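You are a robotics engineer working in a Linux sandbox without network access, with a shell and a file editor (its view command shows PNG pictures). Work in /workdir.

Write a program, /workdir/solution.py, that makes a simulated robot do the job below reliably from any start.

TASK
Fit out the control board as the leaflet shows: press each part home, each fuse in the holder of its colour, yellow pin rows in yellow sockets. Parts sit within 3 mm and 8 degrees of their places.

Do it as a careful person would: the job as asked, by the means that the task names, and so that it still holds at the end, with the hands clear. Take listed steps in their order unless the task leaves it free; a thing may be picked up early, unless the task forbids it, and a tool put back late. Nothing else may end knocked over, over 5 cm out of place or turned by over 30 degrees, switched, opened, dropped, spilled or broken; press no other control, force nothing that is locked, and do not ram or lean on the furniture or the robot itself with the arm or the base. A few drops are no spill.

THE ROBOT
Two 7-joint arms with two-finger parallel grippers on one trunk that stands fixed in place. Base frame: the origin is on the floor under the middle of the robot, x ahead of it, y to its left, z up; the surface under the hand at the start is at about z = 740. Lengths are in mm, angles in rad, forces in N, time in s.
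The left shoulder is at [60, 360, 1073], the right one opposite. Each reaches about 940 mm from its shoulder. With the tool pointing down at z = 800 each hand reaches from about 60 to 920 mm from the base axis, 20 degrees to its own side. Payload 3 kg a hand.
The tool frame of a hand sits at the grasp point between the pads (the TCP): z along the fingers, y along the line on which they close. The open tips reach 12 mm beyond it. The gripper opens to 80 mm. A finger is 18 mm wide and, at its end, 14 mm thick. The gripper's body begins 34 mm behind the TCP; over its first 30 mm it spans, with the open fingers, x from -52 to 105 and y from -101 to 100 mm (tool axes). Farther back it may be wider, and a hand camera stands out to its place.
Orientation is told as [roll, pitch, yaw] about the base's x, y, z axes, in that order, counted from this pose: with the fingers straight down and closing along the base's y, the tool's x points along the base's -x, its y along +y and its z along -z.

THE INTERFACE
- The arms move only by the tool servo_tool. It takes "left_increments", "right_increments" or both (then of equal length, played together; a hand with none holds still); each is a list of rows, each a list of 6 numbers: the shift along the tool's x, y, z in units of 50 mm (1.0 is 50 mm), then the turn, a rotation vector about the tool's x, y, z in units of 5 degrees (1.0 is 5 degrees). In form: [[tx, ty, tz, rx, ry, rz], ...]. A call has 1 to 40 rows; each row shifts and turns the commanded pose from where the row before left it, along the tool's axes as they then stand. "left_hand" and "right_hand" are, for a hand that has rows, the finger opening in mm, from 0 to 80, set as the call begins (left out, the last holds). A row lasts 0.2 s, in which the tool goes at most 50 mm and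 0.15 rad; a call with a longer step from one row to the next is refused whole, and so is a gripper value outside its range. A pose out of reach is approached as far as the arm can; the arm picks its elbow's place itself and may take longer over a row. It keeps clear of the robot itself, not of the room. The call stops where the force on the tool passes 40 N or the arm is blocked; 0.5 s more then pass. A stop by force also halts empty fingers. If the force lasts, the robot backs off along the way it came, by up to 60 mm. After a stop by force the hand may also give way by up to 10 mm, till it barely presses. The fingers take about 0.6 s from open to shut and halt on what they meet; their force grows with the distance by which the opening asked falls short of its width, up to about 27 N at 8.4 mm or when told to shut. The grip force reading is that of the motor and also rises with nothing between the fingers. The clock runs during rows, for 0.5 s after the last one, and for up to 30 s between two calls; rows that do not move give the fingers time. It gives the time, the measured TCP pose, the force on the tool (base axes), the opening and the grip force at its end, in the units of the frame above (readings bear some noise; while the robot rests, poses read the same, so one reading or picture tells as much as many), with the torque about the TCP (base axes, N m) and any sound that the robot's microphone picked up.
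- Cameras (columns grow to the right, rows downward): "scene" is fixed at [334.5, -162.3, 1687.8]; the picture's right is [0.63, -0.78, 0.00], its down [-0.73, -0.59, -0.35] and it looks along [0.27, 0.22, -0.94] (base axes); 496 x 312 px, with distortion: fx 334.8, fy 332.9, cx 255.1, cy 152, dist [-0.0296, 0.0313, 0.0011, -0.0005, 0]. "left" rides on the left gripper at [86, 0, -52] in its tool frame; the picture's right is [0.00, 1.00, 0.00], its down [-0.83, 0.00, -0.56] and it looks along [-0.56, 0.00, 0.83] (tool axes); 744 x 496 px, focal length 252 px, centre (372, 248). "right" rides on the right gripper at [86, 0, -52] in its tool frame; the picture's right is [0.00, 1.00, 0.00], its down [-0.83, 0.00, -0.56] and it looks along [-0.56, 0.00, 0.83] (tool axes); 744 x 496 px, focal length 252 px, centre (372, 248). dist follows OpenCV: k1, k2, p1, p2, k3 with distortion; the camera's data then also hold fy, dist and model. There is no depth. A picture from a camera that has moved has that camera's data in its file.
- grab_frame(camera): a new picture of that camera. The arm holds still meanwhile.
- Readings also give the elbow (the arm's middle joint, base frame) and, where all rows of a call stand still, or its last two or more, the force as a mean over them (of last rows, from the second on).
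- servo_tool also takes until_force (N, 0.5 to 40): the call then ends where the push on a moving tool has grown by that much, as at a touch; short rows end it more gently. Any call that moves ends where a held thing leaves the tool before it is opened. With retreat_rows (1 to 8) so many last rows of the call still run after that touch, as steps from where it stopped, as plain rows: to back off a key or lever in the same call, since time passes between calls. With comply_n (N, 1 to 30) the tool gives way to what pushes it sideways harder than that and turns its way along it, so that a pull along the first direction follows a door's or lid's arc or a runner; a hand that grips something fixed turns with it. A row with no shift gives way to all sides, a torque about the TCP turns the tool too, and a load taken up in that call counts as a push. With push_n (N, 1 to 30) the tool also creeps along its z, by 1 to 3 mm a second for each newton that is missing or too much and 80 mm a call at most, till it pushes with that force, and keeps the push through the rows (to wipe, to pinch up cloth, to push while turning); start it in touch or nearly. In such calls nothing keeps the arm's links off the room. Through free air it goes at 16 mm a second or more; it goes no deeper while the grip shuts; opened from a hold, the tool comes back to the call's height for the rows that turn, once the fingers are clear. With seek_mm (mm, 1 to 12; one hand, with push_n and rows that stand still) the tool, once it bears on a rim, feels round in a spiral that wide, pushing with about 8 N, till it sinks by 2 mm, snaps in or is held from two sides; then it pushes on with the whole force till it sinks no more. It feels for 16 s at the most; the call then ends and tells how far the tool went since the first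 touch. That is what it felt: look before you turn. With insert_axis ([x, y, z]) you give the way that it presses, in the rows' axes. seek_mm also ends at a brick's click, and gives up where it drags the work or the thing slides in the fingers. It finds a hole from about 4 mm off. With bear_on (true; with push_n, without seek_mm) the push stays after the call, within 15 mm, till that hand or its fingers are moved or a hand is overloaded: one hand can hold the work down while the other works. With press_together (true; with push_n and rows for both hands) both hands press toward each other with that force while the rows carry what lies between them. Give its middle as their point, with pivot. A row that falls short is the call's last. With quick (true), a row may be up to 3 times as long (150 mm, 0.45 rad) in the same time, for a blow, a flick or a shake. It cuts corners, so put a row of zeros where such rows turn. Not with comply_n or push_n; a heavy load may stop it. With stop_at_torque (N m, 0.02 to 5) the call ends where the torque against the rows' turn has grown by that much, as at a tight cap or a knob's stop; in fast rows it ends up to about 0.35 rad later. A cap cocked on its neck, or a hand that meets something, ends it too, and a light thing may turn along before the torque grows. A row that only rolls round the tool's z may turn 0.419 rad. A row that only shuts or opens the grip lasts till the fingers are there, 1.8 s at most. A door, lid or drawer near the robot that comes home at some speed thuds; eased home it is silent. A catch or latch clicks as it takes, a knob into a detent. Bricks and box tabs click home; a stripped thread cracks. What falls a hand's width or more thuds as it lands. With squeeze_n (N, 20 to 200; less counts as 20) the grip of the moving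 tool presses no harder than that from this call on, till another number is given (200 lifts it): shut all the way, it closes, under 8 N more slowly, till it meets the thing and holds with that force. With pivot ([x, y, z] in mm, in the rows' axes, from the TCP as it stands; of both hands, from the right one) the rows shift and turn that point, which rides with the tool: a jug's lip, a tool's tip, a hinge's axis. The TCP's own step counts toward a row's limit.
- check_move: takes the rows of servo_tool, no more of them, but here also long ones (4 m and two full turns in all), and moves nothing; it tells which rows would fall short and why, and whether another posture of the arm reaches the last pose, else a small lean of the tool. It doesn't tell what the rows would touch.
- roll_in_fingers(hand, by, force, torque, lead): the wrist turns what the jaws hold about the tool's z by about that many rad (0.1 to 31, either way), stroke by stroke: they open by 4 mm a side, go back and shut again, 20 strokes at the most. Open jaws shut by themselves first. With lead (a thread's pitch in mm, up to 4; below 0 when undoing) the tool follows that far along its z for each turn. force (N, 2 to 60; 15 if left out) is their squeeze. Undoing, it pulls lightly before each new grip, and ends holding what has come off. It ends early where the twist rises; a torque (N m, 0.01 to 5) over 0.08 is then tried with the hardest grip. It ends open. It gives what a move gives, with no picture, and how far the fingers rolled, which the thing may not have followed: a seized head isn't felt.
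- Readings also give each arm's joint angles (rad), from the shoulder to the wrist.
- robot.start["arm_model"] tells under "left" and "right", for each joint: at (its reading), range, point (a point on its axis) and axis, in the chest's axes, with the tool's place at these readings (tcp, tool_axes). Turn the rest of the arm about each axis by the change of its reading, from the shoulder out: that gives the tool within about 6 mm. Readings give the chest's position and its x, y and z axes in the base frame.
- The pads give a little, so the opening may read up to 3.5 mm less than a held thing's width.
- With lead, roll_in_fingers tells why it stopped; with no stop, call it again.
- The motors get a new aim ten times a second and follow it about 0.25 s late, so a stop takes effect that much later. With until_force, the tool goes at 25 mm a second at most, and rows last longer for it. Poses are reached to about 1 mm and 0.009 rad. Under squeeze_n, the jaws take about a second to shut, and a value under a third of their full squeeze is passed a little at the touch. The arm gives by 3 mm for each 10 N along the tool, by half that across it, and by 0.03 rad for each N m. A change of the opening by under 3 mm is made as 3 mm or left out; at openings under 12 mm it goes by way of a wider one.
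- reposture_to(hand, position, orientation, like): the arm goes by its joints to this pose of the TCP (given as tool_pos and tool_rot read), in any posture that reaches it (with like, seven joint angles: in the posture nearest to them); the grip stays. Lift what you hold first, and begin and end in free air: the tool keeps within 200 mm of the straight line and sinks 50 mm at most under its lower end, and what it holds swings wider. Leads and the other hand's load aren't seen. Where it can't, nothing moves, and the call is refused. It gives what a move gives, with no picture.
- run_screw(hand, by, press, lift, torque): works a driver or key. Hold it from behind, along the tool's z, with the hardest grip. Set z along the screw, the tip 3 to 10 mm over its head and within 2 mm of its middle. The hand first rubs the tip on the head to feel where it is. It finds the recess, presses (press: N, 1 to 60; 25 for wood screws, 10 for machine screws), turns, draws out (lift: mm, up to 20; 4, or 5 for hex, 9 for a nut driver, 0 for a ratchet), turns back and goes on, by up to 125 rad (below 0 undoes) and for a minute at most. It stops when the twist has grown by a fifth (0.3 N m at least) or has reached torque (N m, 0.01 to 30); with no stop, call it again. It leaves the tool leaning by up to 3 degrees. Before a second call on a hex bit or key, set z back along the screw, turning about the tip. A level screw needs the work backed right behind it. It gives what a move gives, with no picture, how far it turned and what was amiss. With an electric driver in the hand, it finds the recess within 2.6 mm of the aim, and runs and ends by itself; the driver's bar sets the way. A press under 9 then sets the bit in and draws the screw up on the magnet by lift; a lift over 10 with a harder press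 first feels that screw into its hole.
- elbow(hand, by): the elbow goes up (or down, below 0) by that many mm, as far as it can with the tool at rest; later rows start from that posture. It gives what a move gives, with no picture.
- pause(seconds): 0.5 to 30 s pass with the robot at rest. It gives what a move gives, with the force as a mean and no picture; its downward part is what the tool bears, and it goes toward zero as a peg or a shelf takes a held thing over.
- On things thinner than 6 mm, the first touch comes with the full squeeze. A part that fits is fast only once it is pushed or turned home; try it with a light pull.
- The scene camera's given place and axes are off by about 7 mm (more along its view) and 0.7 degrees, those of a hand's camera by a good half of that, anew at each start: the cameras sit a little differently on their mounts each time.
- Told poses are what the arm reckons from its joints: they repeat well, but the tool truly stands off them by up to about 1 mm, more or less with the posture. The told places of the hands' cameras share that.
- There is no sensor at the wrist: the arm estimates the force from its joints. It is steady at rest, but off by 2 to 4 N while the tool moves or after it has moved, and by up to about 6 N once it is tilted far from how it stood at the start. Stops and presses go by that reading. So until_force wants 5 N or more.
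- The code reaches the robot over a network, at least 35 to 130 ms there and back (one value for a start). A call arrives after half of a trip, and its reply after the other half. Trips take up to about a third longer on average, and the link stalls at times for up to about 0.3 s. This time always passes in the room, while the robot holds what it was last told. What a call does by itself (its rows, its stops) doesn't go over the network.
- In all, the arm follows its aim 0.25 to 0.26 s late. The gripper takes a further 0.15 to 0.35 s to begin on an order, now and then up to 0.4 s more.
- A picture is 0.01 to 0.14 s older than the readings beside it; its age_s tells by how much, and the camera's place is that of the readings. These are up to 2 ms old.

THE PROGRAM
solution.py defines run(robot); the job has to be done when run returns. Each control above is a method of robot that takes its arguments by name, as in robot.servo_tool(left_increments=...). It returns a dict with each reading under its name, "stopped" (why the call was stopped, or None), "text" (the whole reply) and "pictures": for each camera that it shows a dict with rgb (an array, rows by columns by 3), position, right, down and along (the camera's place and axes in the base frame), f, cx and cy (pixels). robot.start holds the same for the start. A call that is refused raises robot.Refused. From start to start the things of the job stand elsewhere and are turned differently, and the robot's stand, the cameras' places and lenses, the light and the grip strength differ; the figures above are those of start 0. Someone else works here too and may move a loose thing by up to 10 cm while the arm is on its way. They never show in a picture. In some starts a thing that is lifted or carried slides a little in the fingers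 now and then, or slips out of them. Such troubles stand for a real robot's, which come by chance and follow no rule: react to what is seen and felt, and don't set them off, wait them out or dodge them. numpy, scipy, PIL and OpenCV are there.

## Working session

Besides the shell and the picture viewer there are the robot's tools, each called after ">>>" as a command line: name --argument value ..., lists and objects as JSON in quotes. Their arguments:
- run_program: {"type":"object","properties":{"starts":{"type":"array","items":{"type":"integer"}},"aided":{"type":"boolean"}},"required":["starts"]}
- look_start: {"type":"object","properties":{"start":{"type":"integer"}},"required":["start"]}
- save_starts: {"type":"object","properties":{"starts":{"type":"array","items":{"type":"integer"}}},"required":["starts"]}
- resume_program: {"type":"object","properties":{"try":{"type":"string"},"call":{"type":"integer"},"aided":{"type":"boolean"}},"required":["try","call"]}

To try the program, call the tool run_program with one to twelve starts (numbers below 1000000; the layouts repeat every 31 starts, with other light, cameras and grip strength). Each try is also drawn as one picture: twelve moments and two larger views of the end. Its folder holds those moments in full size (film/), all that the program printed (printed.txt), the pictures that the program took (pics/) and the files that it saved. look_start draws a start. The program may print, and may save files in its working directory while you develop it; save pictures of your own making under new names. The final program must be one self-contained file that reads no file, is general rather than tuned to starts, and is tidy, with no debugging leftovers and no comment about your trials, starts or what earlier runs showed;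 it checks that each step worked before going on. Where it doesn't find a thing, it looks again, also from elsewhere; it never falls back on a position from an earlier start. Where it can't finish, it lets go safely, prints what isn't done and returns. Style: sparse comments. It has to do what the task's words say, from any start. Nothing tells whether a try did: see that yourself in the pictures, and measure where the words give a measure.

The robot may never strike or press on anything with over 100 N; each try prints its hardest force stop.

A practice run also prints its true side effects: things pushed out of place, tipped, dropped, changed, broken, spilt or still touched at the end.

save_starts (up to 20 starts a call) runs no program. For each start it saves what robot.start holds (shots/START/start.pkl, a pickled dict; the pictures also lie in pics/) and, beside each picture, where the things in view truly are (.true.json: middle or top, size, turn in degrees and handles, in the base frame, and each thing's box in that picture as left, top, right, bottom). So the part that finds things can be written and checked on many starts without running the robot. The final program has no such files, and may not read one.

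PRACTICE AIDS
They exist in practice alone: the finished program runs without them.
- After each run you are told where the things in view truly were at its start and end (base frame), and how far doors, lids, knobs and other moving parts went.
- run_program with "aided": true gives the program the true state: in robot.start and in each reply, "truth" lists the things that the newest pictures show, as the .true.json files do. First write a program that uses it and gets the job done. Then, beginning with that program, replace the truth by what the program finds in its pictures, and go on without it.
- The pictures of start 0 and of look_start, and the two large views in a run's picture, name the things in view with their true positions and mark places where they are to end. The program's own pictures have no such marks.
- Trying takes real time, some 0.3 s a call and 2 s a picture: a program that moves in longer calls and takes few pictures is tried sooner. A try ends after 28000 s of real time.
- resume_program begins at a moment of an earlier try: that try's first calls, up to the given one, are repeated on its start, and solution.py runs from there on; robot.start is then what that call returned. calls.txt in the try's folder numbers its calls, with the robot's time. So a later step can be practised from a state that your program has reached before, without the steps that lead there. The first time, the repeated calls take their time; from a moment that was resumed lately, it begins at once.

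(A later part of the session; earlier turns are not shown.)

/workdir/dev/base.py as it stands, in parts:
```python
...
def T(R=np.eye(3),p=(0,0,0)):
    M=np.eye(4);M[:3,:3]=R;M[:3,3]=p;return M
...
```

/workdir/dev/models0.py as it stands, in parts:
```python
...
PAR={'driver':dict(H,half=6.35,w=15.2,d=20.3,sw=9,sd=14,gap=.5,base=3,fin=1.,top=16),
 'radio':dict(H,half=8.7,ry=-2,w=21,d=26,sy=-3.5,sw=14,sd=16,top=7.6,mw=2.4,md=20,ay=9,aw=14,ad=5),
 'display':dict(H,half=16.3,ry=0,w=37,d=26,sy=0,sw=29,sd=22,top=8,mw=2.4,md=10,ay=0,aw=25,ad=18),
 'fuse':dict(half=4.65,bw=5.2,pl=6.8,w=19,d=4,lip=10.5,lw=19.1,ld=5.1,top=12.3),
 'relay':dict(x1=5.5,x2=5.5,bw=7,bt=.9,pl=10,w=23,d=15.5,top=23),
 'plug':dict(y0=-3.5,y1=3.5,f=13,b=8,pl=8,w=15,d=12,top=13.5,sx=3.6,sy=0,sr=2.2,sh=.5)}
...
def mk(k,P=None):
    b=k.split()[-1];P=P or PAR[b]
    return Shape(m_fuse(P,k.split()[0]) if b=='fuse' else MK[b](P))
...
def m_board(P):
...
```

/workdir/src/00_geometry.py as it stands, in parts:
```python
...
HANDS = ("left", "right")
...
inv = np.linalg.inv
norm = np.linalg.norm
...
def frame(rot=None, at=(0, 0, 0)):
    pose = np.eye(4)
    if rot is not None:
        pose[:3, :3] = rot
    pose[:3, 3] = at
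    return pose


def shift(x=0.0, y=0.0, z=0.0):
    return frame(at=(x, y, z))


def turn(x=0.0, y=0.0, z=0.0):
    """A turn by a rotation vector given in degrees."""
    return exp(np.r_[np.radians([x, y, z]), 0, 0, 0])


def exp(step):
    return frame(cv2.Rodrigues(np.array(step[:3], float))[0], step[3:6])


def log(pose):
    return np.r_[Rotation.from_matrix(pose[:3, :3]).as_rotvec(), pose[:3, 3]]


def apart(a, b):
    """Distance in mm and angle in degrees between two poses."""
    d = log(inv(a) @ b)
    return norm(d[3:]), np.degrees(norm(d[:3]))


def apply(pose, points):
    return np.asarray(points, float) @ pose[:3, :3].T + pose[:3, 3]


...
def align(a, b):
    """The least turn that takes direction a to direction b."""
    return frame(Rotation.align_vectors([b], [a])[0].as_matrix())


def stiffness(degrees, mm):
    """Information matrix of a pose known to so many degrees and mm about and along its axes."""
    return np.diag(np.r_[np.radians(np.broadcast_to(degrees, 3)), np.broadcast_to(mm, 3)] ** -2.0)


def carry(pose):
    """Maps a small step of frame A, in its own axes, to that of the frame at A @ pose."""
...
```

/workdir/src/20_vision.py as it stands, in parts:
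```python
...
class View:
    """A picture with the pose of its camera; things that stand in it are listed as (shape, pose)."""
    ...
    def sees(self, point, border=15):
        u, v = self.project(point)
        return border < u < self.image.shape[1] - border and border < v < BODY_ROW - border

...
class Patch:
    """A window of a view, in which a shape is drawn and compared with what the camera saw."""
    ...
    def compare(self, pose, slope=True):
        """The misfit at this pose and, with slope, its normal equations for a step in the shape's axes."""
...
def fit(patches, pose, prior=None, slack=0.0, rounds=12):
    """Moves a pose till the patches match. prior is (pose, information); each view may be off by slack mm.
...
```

```bash
cd /workdir; cat > dev/common.py <<'E'
import pickle,time,sys,glob
for f in('src/00_geometry.py','src/10_shapes.py','src/20_vision.py','dev/models0.py'):exec(open(f).read())
np.set_printoptions(precision=2,suppress=True,linewidth=170)
BP=pickle.load(open('dev/BP.pkl','rb'))
import os
if os.path.exists('dev/PAR.pkl'):
    for k,v in pickle.load(open('dev/PAR.pkl','rb')).items():PAR[k].update(v)
def camT(p): return frame(Rotation.from_matrix(np.stack([p['right'],p['down'],p['along']],1)).as_matrix(),p['position'])
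def mkview(p,D=np.eye(4),blur=.8,gain=1):
    return View(p['rgb'].astype('f4')*np.float32(gain),camT(p)@D,p['f'],(p['cx'],p['cy']),blur)
def show(ps,pose,sc=3):
    out=[]
    for p in ps:
        if p.empty:continue
        p.compare(pose);im=p.image;m=p.miss.reshape(im.shape)
        out.append(cv2.resize(np.clip(np.vstack([im,im-m,128+2*m]),0,255).astype('u1')[...,::-1],None,fx=sc,fy=sc,interpolation=cv2.INTER_CUBIC))
    return hcat(out)
def hcat(out):
    h=max(o.shape[0] for o in out)
    return np.hstack([np.pad(o,((0,h-len(o)),(0,2),(0,0))) for o in out])
def vcat(out):
    h=max(o.shape[1] for o in out)
    return np.vstack([np.pad(o,((0,2),(0,h-o.shape[1]),(0,0))) for o in out])
def bpatches(v,B,F,step=1,F0=None,which=None):
    F0=F0 or F
    return [Patch(v,f,apply(B,f0.verts),6*step,step,4 if step==1 else 2,strict=.05 if step==1 else .5,things=[(g,B) for g in F if g is not f and norm(g.centre-f.centre)<40]) for k,(f,f0) in enumerate(zip(F,F0)) if v.sees(apply(B,f0.centre)) and (which is None or k in which)]
def handeye(ps,B0,pr=True):
    F=m_board(BP);Z=[];D=np.eye(4)
    for p in ps:
        v=mkview(p);B=B0
        for s in(4,4,2,1):B,c,H=fit(bpatches(v,B,F,s),B)
        Z.append((v.pose,inv(v.pose)@B))
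    def f(x):
        r=[log(inv(B0@exp(x[6:]))@C@exp(x[:6])@z)/np.r_[[.002]*3,[.35]*3] for C,z in Z]
        return np.r_[np.ravel(r),x[:6]/np.r_[[.006]*3,[4]*3]]
    x=least_squares(f,np.zeros(12),loss='soft_l1').x
    if pr:print('he',np.degrees(x[:3]),x[3:6],'board',(B0@exp(x[6:]))[:3,3],np.degrees(x[6:9]),'res',abs(f(x)[:-6].reshape(-1,6)).mean(0)*np.r_[[.115]*3,[.35]*3])
    return exp(x[:6]),B0@exp(x[6:])
def rests(sh):
    hull=ConvexHull(sh.verts);vol=(sh.high-sh.low).prod(1);com=((sh.high+sh.low)/2*vol[:,None]).sum(0)/vol.sum();out=[]
    for e in hull.equations:
        n=e[:3];q=com-n*(n@com+e[3])
        if (hull.equations[:,:3]@q+hull.equations[:,3]).max()<.3 and all(n@m<.995 for m in out):out.append(n)
    return out
NAME={'stepper driver':'driver','radio module':'radio','display module':'display','red blade fuse':'red fuse','blue blade fuse':'blue fuse','heater relay':'relay','terminal plug':'plug'}
def recog(views,sh,xy,z,nyaw=12):
    c=np.r_[xy,z+7];r=sh.radius+3;box=c+np.array(list(product((-r,r),(-r,r),(-7,10))))
    def P(v,step,**k):return Patch(v,sh,box,2,step,**k)
    p0=[P(views[0],3,fine=2,plain=1,strict=1)];res=[]
    for n in rests(sh):
        for a in np.arange(nyaw)*360/nyaw:
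            R=turn(z=a)@align(n,(0,0,-1));M=shift(*c)@R@shift(*-sh.centre);M[2,3]+=z-apply(M,sh.verts)[:,2].min()
            A=carry(frame(R[:3,:3].T));S=A.T@stiffness((1,1,20),(5,5,.3))@A
            M2,cost,_=fit(p0,M,(M,S),rounds=4);res.append((cost,M2))
    res.sort(key=lambda r:r[0])
    for ps,k in(([P(v,2,fine=2,plain=1,strict=1) for v in views],8),([P(v,1,plain=1,strict=.3) for v in views],3)):
        top=[]
        for cst,M in res:
            if all(apart(M,m)[1]>15 for m in top):top.append(M)
            if len(top)==k:break
        res=sorted([fit(ps,M,(M,stiffness(8,4)),.3)[1::-1] for M in top],key=lambda r:r[0])
    return res,ps
E
cat > dev/t_parts.py <<'E'
exec(open('dev/common.py').read())
from multiprocessing import Pool
jobs=[]
for run in sys.argv[1:]:
    L=pickle.load(open(run+'/log.pkl','rb'))
    for h in HANDS:
        ps=[p for p in L if p['cam']==h and p['tag']=='board']
        t=[t for t in ps[0]['truth'] if t['name']=='control board'][0];print(t['centre'],t['yaw'])
        D,B=handeye(ps,shift(*t['centre'][:2],765.5)@turn(z=t['yaw']))
        G={}
        for p in L:
            if p['cam']==h and p['tag'] in NAME:G.setdefault((p['tag'],tuple(p['aim'])),[]).append(p)
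        for (nm,aim),ps in G.items():
            ts=[t for t in ps[1]['truth'] if t['name']==nm]
            if not ts:continue
            t=min(ts,key=lambda t:norm(np.array(t['centre'])-aim));vs=[mkview(p,D) for p in ps]
            vs=[v for v in [vs[1],vs[0]]+vs[2:] if v.sees(t['centre'],40)]
            if vs:jobs.append((NAME[nm],vs,t))
def one(j):
    k,vs,t=jobs[j];sh=mk(k);t0=time.time();z=754 if t['centre'][2]>753 and t['foot_top_z'][0]>745 else 740
    res,ps=recog(vs,sh,np.array(t['centre'][:2])+[2,-2],z);M=res[0][1]
    print(j,k,len(vs),[round(r[0]) for r in res],'d',apply(M,sh.centre)-t['centre'],'tilt',round(np.degrees(np.arccos(M[2,2]))),t['tilt'],'yaw',round(np.degrees(np.arctan2(M[1,0],M[0,0]))),t['yaw'],'low',round(apply(M,sh.verts)[:,2].min()-z,1),round(time.time()-t0,1))
    return M,show(ps[:1],M,1.4)
with Pool(2) as pool:r=pool.map(one,range(len(jobs)),1)
pickle.dump([(k,[(v.image.astype('u1'),v.pose,v.focal,v.centre) for v in vs],t,M) for (k,vs,t),(M,_) in zip(jobs,r)],open('dev/samples.pkl','wb'))
im=[a[1] for a in r];cv2.imwrite('v/a.png',vcat([hcat(im[i:i+9]) for i in range(0,len(im),9)]))
E
export OMP_NUM_THREADS=1; python3 dev/t_parts.py runs/009_start10 runs/009_start11
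```

```text
[655.0, 60.0, 765.0] -90.0
he [0.18 0.57 0.2 ] [ 0.98 -0.97  4.93] board [655.09  59.33 767.11] [0.66 0.19 0.34] res [0.13 0.04 0.07 0.26 0.07 0.11]
[655.0, 60.0, 765.0] -90.0
he [-0.45 -0.28  0.78] [ -1.99  13.69 -23.94] board [653.95  60.68 796.7 ] [ 0.3   0.11 -0.63] res [1.35 1.51 0.86 0.79 1.28 1.97]
[605.0, -40.0, 765.0] -90.0
he [ 0.24 -0.1  -0.21] [3.55 1.72 3.78] board [605.09 -41.   767.74] [ 0.5  -0.08  0.15] res [0.06 0.07 0.03 0.11 0.03 0.16]
[578.0, -121.0, 765.0] -94.0
he [-0.08  0.71  0.55] [1.98 1.2  4.23] board [ 578.19 -120.67  765.76] [0.59 0.57 0.18] res [0.16 0.26 0.08 0.19 0.13 0.31]
0 driver 4 [10477, 11190, 15029] d [ 0.58 -0.66  0.23] tilt 104 105 yaw -19 -23.0 low -0.0 1.8
2 display 4 [14217, 15138, 15447] d [-0.16 -0.67  0.21] tilt 179 180 yaw -83 -84.0 low 0.0 2.2
5 plug 4 [5955, 6226, 7315] d [-1.11  0.96 19.81] tilt 177 180 yaw -70 -70.0 low 19.7 1.2
7 plug 4 [8331, 10226, 15187] d [-1.98  0.38 25.45] tilt 90 90 yaw -113 -111.0 low 25.2 1.4
9 radio 3 [16272, 21835, 21995] d [-0.07 -1.08  0.78] tilt 3 0 yaw 86 85.0 low 0.5 2.4
11 plug 3 [4751, 5596, 7670] d [-0.52 -1.23  0.55] tilt 90 90 yaw -91 -92.0 low 0.4 1.3
12 red fuse 3 [9450, 9631, 18109] d [-0.02 -0.55 -2.49] tilt 85 87 yaw 150 149.0 low -2.7 1.7
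14 relay 4 [14246, 17393, 17407] d [-0.09  1.21 -1.59] tilt 178 180 yaw -94 -94.0 low -2.5 1.9
```

```bash
cd /workdir
python3 -c "
import pickle,cv2,numpy as np
ims=[]
for r,i in (('runs/009_start10',27),('runs/009_start10',14),('runs/007_start1',1)):
    p=pickle.load(open(r+'/log.pkl','rb'))[i];im=p['rgb'][310:460,210:540] ;im=(255*(im/255.)**.6).astype('u1')
    ims.append(cv2.resize(im[...,::-1],None,fx=3.2,fy=2.4,interpolation=cv2.INTER_CUBIC))
cv2.imwrite('v/a.png',np.vstack(ims[:2]))"
```

```text
(no output)
```

View /workdir/v/a.png

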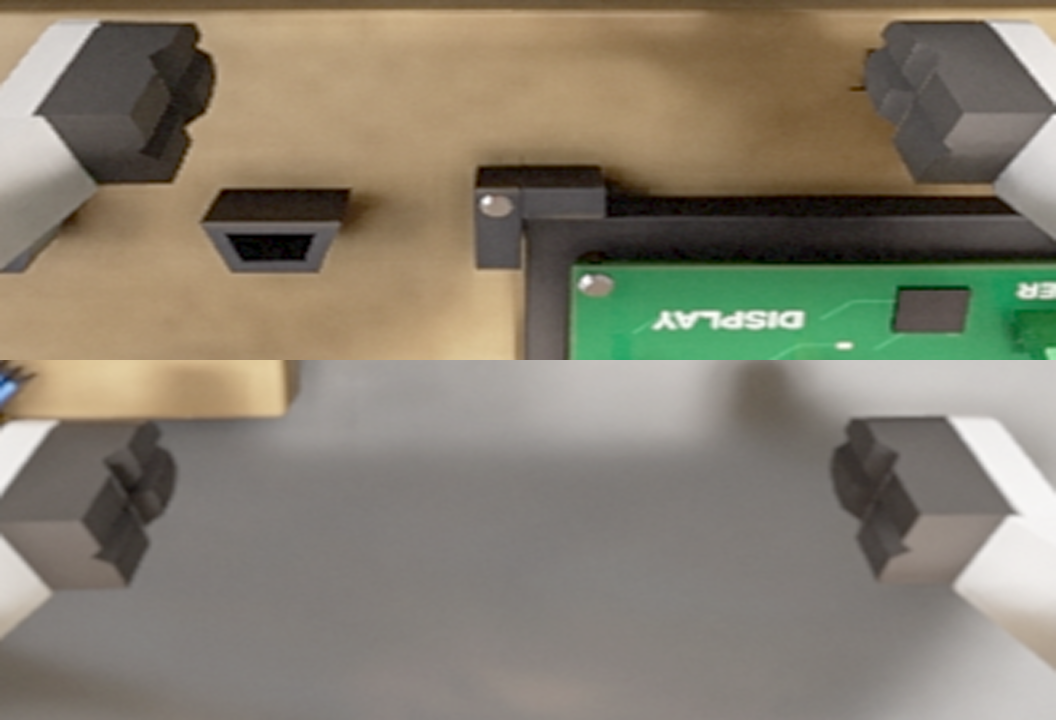

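```bash
cd /workdir && ls && ls dev src runs shots | head -100 && cat src/00_geometry.py
```

```text
crop.py
dev
lst.py
mont.py
ortho.py
pics
runs
shots
solution.py
src
start0
v
dev:
BP.pkl
b1.pkl
base.py
common.py
e1.py
e2.py
e3.py
e4.py
e5.py
models0.py
o1.py
opt_board.py
samples.pkl
sfm.py
t_board.py
t_parts.py

runs:
002_start1
004_start1
005_start1
006_start1
007_start1
008_start2
009_start10
009_start11

shots:
0
1
10
11
12
13
14
15
16
17
18
19
2
20
3
4
5
6
7
8
9

src:
00_geometry.py
10_shapes.py
20_vision.py
"""Fits out the control board: finds each part, turns it upright between the hands and presses it home."""
from functools import lru_cache
from itertools import product

import cv2
import numpy as np
from scipy.optimize import least_squares
from scipy.spatial import ConvexHull
from scipy.spatial.transform import Rotation

HANDS = ("left", "right")
OTHER = {"left": "right", "right": "left"}
inv = np.linalg.inv
norm = np.linalg.norm


class Trouble(Exception):
    """A step did not work."""


# ---------------------------------------------------------------- geometry

def frame(rot=None, at=(0, 0, 0)):
    pose = np.eye(4)
    if rot is not None:
        pose[:3, :3] = rot
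    pose[:3, 3] = at
    return pose


def shift(x=0.0, y=0.0, z=0.0):
    return frame(at=(x, y, z))


def turn(x=0.0, y=0.0, z=0.0):
    """A turn by a rotation vector given in degrees."""
    return exp(np.r_[np.radians([x, y, z]), 0, 0, 0])


def exp(step):
    return frame(cv2.Rodrigues(np.array(step[:3], float))[0], step[3:6])


def log(pose):
    return np.r_[Rotation.from_matrix(pose[:3, :3]).as_rotvec(), pose[:3, 3]]


def apart(a, b):
    """Distance in mm and angle in degrees between two poses."""
    d = log(inv(a) @ b)
    return norm(d[3:]), np.degrees(norm(d[:3]))


def apply(pose, points):
    return np.asarray(points, float) @ pose[:3, :3].T + pose[:3, 3]


def placed(pose, at):
    return frame(pose[:3, :3], at)


def between(a, b, share):
    d = log(inv(a) @ b) * share
    return a @ exp(d)


def unit(v):
    return np.asarray(v, float) / norm(v)


def align(a, b):
    """The least turn that takes direction a to direction b."""
    return frame(Rotation.align_vectors([b], [a])[0].as_matrix())


def stiffness(degrees, mm):
    """Information matrix of a pose known to so many degrees and mm about and along its axes."""
    return np.diag(np.r_[np.radians(np.broadcast_to(degrees, 3)), np.broadcast_to(mm, 3)] ** -2.0)


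def carry(pose):
    """Maps a small step of frame A, in its own axes, to that of the frame at A @ pose."""
    rot, at = pose[:3, :3], pose[:3, 3]
    out = np.zeros((6, 6))
    out[:3, :3] = out[3:, 3:] = rot.T
    out[3:, :3] = -rot.T @ np.cross(np.eye(3), at)
    return out


DOWN = turn(y=180)
```

```bash
cd /workdir && cat src/10_shapes.py src/20_vision.py
```

```text
# ---------------------------------------------------------------- shapes

PAINT = {
    "white": (205, 205, 205), "black": (32, 32, 34), "grey": (120, 120, 123), "steel": (150, 148, 145),
    "gold": (165, 120, 45), "yellow": (205, 170, 35), "blue": (25, 55, 150), "navy": (15, 35, 105),
    "red": (190, 45, 42), "wine": (150, 40, 42), "purple": (70, 35, 115), "green": (75, 175, 100),
    "mint": (110, 210, 140), "slate": (65, 65, 70), "copper": (150, 100, 80), "ivory": (185, 185, 187),
    "finger": (150, 150, 147), "pad": (28, 27, 26), "screen": (14, 15, 22),
    "yellow slot": (130, 105, 15), "black slot": (14, 14, 15), "red slot": (120, 25, 22),
    "blue slot": (15, 30, 95), "ivory slot": (85, 85, 87), "mint slot": (35, 110, 60),
}
PAINTS = list(PAINT)


def block(x, y, wide, deep, z0, z1, paint):
    return [(x + i * wide / 2, y + j * deep / 2) for i, j in ((-1, -1), (1, -1), (1, 1), (-1, 1))], z0, z1, paint


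def wedge(y0, y1, front, back, z0, z1, paint):
    return [(-front / 2, y0), (front / 2, y0), (back / 2, y1), (-back / 2, y1)], z0, z1, paint


def disc(x, y, radius, z0, z1, paint):
    a = np.arange(8) * np.pi / 4 + np.pi / 8
    return np.c_[x + radius * np.cos(a), y + radius * np.sin(a)], z0, z1, paint


class Shape:
    """A thing built of upright prisms (outline, bottom, top, paint); a flat prism is a mark on a top."""

    def __init__(self, prisms):
        verts, self.faces, normals, owner, paints, low, high = [], [], [], [], [], [], []
        for k, (outline, z0, z1, paint) in enumerate(prisms):
            outline, n, base = np.array(outline, float), len(outline), len(verts)
            verts += [(*p, z) for z in (z0, z1) for p in outline]
            sides = [(base + n + np.arange(n), (0, 0, 1))]
            if z1 > z0:
                sides.append((base + np.arange(n), (0, 0, -1)))
                for i in range(n):
                    j = (i + 1) % n
                    dx, dy = outline[j] - outline[i]
                    sides.append((base + np.array([i, j, n + j, n + i]), unit((dy, -dx, 0))))
            for face, normal in sides:
                self.faces.append(face)
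                normals.append(normal)
                owner.append(k)
                paints.append(PAINTS.index(paint))
            low.append((*outline.min(0), z0))
            high.append((*outline.max(0), z1))
        self.verts, self.normals, self.owner = np.array(verts), np.array(normals, float), np.array(owner)
        self.low, self.high = np.array(low), np.array(high)
        self.offsets = (self.normals * self.verts[[f[0] for f in self.faces]]).sum(1)
        axis = abs(self.normals).argmax(1)
        self.tints = np.array(paints) * 6 + axis * 2 + (self.normals[np.arange(len(axis)), axis] > 0)
        self.centre = (self.verts.min(0) + self.verts.max(0)) / 2
        self.radius = norm(self.verts - self.centre, axis=1).max()
        self.below = self.high[:, None] <= self.low[None] + 1e-6
        self.orders = {}

    def order(self, eye):
        """The faces that look toward the eye, the hindmost first."""
        under, over = eye < self.high, eye > self.low
        key = under.tobytes() + over.tobytes()
        if key not in self.orders:
            above = self.below.transpose(1, 0, 2)
            hides = ((~self.below | under[:, None]) & (~above | over[:, None])).all(2)
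            meshed = ~(self.below | above).any(2)
            hides = np.where(meshed, np.tri(len(hides), k=-1, dtype=bool), hides)
            np.fill_diagonal(hides, False)
            rank = np.zeros(len(hides), int)
            for _ in rank:
                new = (hides * (rank + 1)).max(1)
                if (new == rank).all():
                    break
                rank = new
            self.orders[key] = np.argsort(rank[self.owner], kind="stable")
        faces = self.orders[key]
        return faces[(self.normals @ eye > self.offsets + 1e-3)[faces]]


# ---------------------------------------------------------------- fitting shapes to pictures

def paint_priors():
    colours = np.array(list(PAINT.values()), float)
    springs = []
    for colour in colours:
        along = unit(colour)
        pale = np.ones(3) - along * along.sum()
        spring = 0.04 * np.eye(3) + 1.2 * (np.eye(3) - np.outer(along, along))
        if norm(pale) > 0.2:
            spring -= 0.85 * np.outer(unit(pale), unit(pale))
        springs.append(spring)
    return colours, np.array(springs)


COLOURS, SPRINGS = paint_priors()
WOOD = unit((196, 160, 108))


def blurred(image, sigma):
    return cv2.GaussianBlur(image, (0, 0), sigma, borderType=cv2.BORDER_REPLICATE)


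def strangeness(image):
    """How far each pixel's colour is from the greys and browns that the parts lie on."""
    grey = unit((1, 1, 1))
    warm = unit(WOOD - grey * (WOOD @ grey))
    light, warmth = image @ grey, image @ warm
    limit = light * (WOOD @ warm) / (WOOD @ grey)
    excess = warmth - np.clip(warmth, -0.04 * light, 1.25 * limit)
    off = np.maximum(abs(image @ np.cross(grey, warm)) - 0.03 * light, 0)
    return np.hypot(excess, off).astype(np.float32)


class View:
    """A picture with the pose of its camera; things that stand in it are listed as (shape, pose)."""

    def __init__(self, image, pose, focal, centre, blur=1.0, things=()):
        self.image, self.pose, self.focal, self.centre = image, pose, focal, np.array(centre, float)
        self.blur, self.things = blur, list(things)

    def project(self, points):
        p = apply(inv(self.pose), points)
        return p[..., :2] / np.maximum(p[..., 2:], 1.0) * self.focal + self.centre

    def sees(self, point, border=15):
        u, v = self.project(point)
        return border < u < self.image.shape[1] - border and border < v < BODY_ROW - border

    def ground(self, pixel, z):
        ray = self.pose[:3, :3] @ np.r_[(np.asarray(pixel) - self.centre) / self.focal, 1]
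        return self.pose[:3, 3] + ray * (z - self.pose[2, 3]) / ray[2]


BODY_ROW = 440


class Patch:
    """A window of a view, in which a shape is drawn and compared with what the camera saw."""

    def __init__(self, view, shape, points, border=8, step=1, fine=3, things=None, plain=0.0, strict=0.05):
        uv = view.project(points)
        low = np.maximum(np.floor(uv.min(0)) - border, 0).astype(int)
        high = np.minimum(np.ceil(uv.max(0)) + border, (view.image.shape[1], BODY_ROW)).astype(int)
        self.w, self.h = w, h = np.maximum(high - low, 0) // step
        self.empty = min(w, h) < 6
        if self.empty:
            return
        self.view, self.shape, self.step, self.fine, self.strict = view, shape, step, fine, strict
        crop = view.image[low[1]:low[1] + h * step, low[0]:low[0] + w * step]
        self.image = blurred(cv2.resize(crop, (w, h), interpolation=cv2.INTER_AREA), 0.6)
        self.blur = np.hypot(view.blur / step, 0.6)
        self.focal = view.focal * fine / step
        self.centre = (view.centre - low) * fine / step - 0.5
        self.cell = (np.arange(h * fine)[:, None] // fine * w + np.arange(w * fine) // fine).astype(np.int32)
        self.to_camera = inv(view.pose)
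        self.scale = 9 + 0.09 * float(np.median(self.image.mean(2)))
        self.strange = plain * np.minimum(strangeness(self.image), 4 * self.scale) ** 2
        self.backdrop = np.zeros(self.cell.shape, np.int32)
        self.depth = np.zeros(self.cell.shape, np.float32)
        tints = [-1]
        for k, (thing, pose) in enumerate(view.things if things is None else things):
            labels, planes = self.draw(thing, self.to_camera @ pose)
            rows, cols = np.nonzero(labels)
            face = labels[rows, cols].astype(int) - 1
            near = self.nearness(planes[face], rows, cols)
            keep = near > self.depth[rows, cols]
            rows, cols = rows[keep], cols[keep]
            self.depth[rows, cols] = near[keep]
            self.backdrop[rows, cols] = face[keep] + len(tints)
            tints += list(thing.tints + 6 * len(PAINTS) * (k + 1))
        self.first = len(tints)
        self.hidden = bool(self.depth.any())
        kinds, self.group = np.unique(np.r_[tints, shape.tints], return_inverse=True)
        self.paint = kinds // 6 % len(PAINTS)
        self.own = (kinds >= 0) & (kinds < 6 * len(PAINTS))

    def draw(self, shape, pose):
        rot, at = pose[:3, :3], pose[:3, 3]
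        p = shape.verts @ rot.T + at
        uv = p[:, :2] / np.maximum(p[:, 2:], 5.0) * self.focal + self.centre
        uv = np.round(uv * 16).astype(np.int32)
        labels = np.zeros(self.cell.shape, np.uint16)
        if p[:, 2].min() > 5:
            for k in shape.order(-at @ rot):
                cv2.fillConvexPoly(labels, uv[shape.faces[k]], int(k) + 1, cv2.LINE_8, 4)
        normals = shape.normals @ rot.T
        reach = shape.offsets + normals @ at
        return labels, normals / np.where(abs(reach) < 1e-3, 1e-3, reach)[:, None]

    def nearness(self, planes, rows, cols):
        x, y = (cols - self.centre[0]) / self.focal, (rows - self.centre[1]) / self.focal
        return planes[:, 0] * x + planes[:, 1] * y + planes[:, 2]

    def colours(self, cover, groups, wanted, weight):
        """Colours of the face groups: those that explain the picture best while keeping near their paint."""
        n = len(groups)
        springs = SPRINGS[self.paint[groups]] * (self.strict * cover.sum(0) + 1)[:, None, None]
        paints = COLOURS[self.paint[groups]]
        pull = np.einsum("kij,kj->ki", springs, paints)
        weighted = cover.T * weight
        system = np.zeros((3 * n + 1, 3 * n + 1))
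        system[:-1, :-1] = np.kron(weighted @ cover, np.eye(3))
        index = np.arange(3 * n).reshape(n, 3)
        system[index[:, :, None], index[:, None, :]] += springs
        system[:-1, -1] = system[-1, :-1] = -pull.ravel()
        system[-1, -1] = (pull * paints).sum() + 1e-3
        answer = np.linalg.solve(system, np.r_[(weighted @ wanted).ravel(), 0])
        colours = answer[:-1].reshape(n, 3)
        off = colours - answer[-1] * paints
        return colours.astype(np.float32), np.einsum("ki,kij,kj->", off, springs, off)

    def compare(self, pose, slope=True):
        """The misfit at this pose and, with slope, its normal equations for a step in the shape's axes."""
        w, h, fine = self.w, self.h, self.fine
        seen = self.to_camera @ pose
        labels, planes = self.draw(self.shape, seen)
        if self.hidden:
            rows, cols = np.nonzero((labels > 0) & (self.depth > 0))
            behind = self.nearness(planes[labels[rows, cols] - 1], rows, cols) < self.depth[rows, cols]
            labels[rows[behind], cols[behind]] = 0
        tags = self.group[np.where(labels > 0, labels + (self.first - 1), self.backdrop)]
        groups = np.flatnonzero(np.bincount(np.r_[0, tags.ravel()]))
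        self.area = np.count_nonzero(labels) / fine ** 2
        if self.area < 3:
            return 1e9, np.zeros((6, 6)), np.zeros(6)
        index = np.zeros(len(self.paint), np.int32)
        index[groups] = np.arange(len(groups))
        tags, n = index[tags], len(groups)
        cover = np.bincount((self.cell * n + tags).ravel(), minlength=w * h * n).astype(np.float32)
        cover = blurred(cover.reshape(h, w, n) / fine ** 2, self.blur)
        bare = cover[..., :1]
        clear = np.clip(cv2.erode(bare, np.ones((3, 3))) * 10 - 9, 0, 1)
        sure = (clear / (1 + self.strange / 40) + 1e-7).astype(np.float32)[..., None]
        stack = np.concatenate([self.image * sure, sure], 2)
        wide = cv2.resize(blurred(cv2.resize(stack, None, fx=0.25, fy=0.25, interpolation=cv2.INTER_AREA), 2), (w, h))
        stack = blurred(stack, 2.0) + 0.02 * wide
        ground = (stack[..., :3] / stack[..., 3:]).reshape(-1, 3)
        cover, bare = cover.reshape(-1, n)[:, 1:], bare.reshape(-1, 1)
        wanted = self.image.reshape(-1, 3) - bare * ground
        weight = np.ones(w * h, np.float32)
        for _ in range(2):
            colours, strain = self.colours(cover, groups[1:], wanted, weight)
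            miss = wanted - cover @ colours
            size = (miss * miss).sum(1) / (3 * self.scale ** 2)
            weight = 1 / np.sqrt(1 + size)
        self.miss = miss
        cost = (2 / weight - 2).sum() + (strain + bare[:, 0] @ self.strange.ravel()) / (3 * self.scale ** 2)
        if not slope:
            return cost, None, None

        # Each step between two drawn samples is a bit of edge that moves with the nearer surface.
        palette = np.r_[np.zeros((1, 3), np.float32), colours]
        span = 1 / np.maximum(apply(seen, self.shape.centre)[2] + np.array([1, -1]) * self.shape.radius, 5)
        cells, values = [], []
        for axis, (dr, dc) in enumerate(((0, 1), (1, 0))):
            rows, cols = np.nonzero(tags[dr:, dc:] != tags[:h * fine - dr, :w * fine - dc])
            near, moves, shades = [], [], []
            for r, c in ((rows, cols), (rows + dr, cols + dc)):
                face = labels[r, c].astype(int)
                own = np.clip(self.nearness(planes[face - 1], r, c), *span)
                near.append(np.where(face > 0, own, self.depth[r, c]))
                moves.append(face > 0)
                shades.append(np.where(tags[r, c, None] > 0, palette[tags[r, c]], ground[self.cell[r, c]]))
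            keep = np.where(near[0] > near[1], moves[0], moves[1])
            rows, cols, close = rows[keep], cols[keep], np.maximum(*near)[keep, None]
            ray = np.c_[(cols - self.centre[0]) / self.focal, (rows - self.centre[1]) / self.focal, np.ones(len(rows))]
            push = (np.eye(3)[axis] - ray[:, axis, None] * np.eye(3)[2]) * close * self.focal @ seen[:3, :3]
            lever = (ray / close - seen[:3, 3]) @ seen[:3, :3]
            flow = np.c_[np.cross(lever, push), push]
            values.append(((shades[0] - shades[1])[keep, :, None] * flow[:, None]).reshape(-1, 18))
            cells.append(self.cell[rows, cols])
        spots = (np.concatenate(cells)[:, None] * 18 + np.arange(18)).ravel()
        change = np.bincount(spots, np.concatenate(values).ravel(), w * h * 18).astype(np.float32)
        change = blurred(change.reshape(h, w, 18) / fine ** 2, self.blur).reshape(-1, 6)
        weighted = change.T * (np.repeat(weight, 3) / (3 * self.scale ** 2))
        return cost, (weighted @ change).astype(float), (weighted @ miss.ravel()).astype(float)


def fit(patches, pose, prior=None, slack=0.0, rounds=12):
    """Moves a pose till the patches match. prior is (pose, information); each view may be off by slack mm.

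    Returns the pose, its misfit and the information that the pictures gave on it."""
    patches = [p for p in patches if not p.empty]
    centre, spring = prior or (pose, stiffness(60, 30))
    views = list(dict.fromkeys(p.view for p in patches))
    n = 6 + 3 * len(views)
    give = max(slack, 1e-4) ** -2
    offsets, best, gain = np.zeros((len(views), 3)), None, 1.0
    for _ in range(rounds + 1):
        system, pull = np.diag(np.r_[np.zeros(6), np.full(n - 6, give)]), np.r_[np.zeros(6), -give * offsets.ravel()]
        away = log(inv(pose) @ centre)
        cost, area = away @ spring @ away + give * (offsets ** 2).sum(), 0
        for patch in patches:
            k = views.index(patch.view)
            misfit, square, slope = patch.compare(pose @ shift(*offsets[k]))
            if patch.area >= 3:
                link = np.eye(6, n)
                link[3:, 6 + 3 * k:9 + 3 * k] = np.eye(3)
                system += link.T @ square @ link
                pull += link.T @ slope
                cost, area = cost + misfit, area + patch.area
        cost += 1e9 * (area == 0)
        if best is None or cost < best[1]:
            known = system[:6, :6] - system[:6, 6:] @ np.linalg.solve(system[6:, 6:], system[6:, :6])
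            system[:6, :6] += spring
            pull[:6] += spring @ away
            step = np.linalg.solve(system + 0.002 * np.diag(np.diag(system)), pull)
            best, gain = (pose, cost, known, offsets), min(gain * 1.5, 2.0)
            if max(abs(step[:3]).max() * 15, abs(step[3:]).max()) < 0.01:
                break
        else:
            gain /= 3
            if gain < 0.15:
                break
        pose = best[0] @ exp(gain * step[:6])
        offsets = best[3] + gain * step[6:].reshape(-1, 3)
    return best[:3]
```

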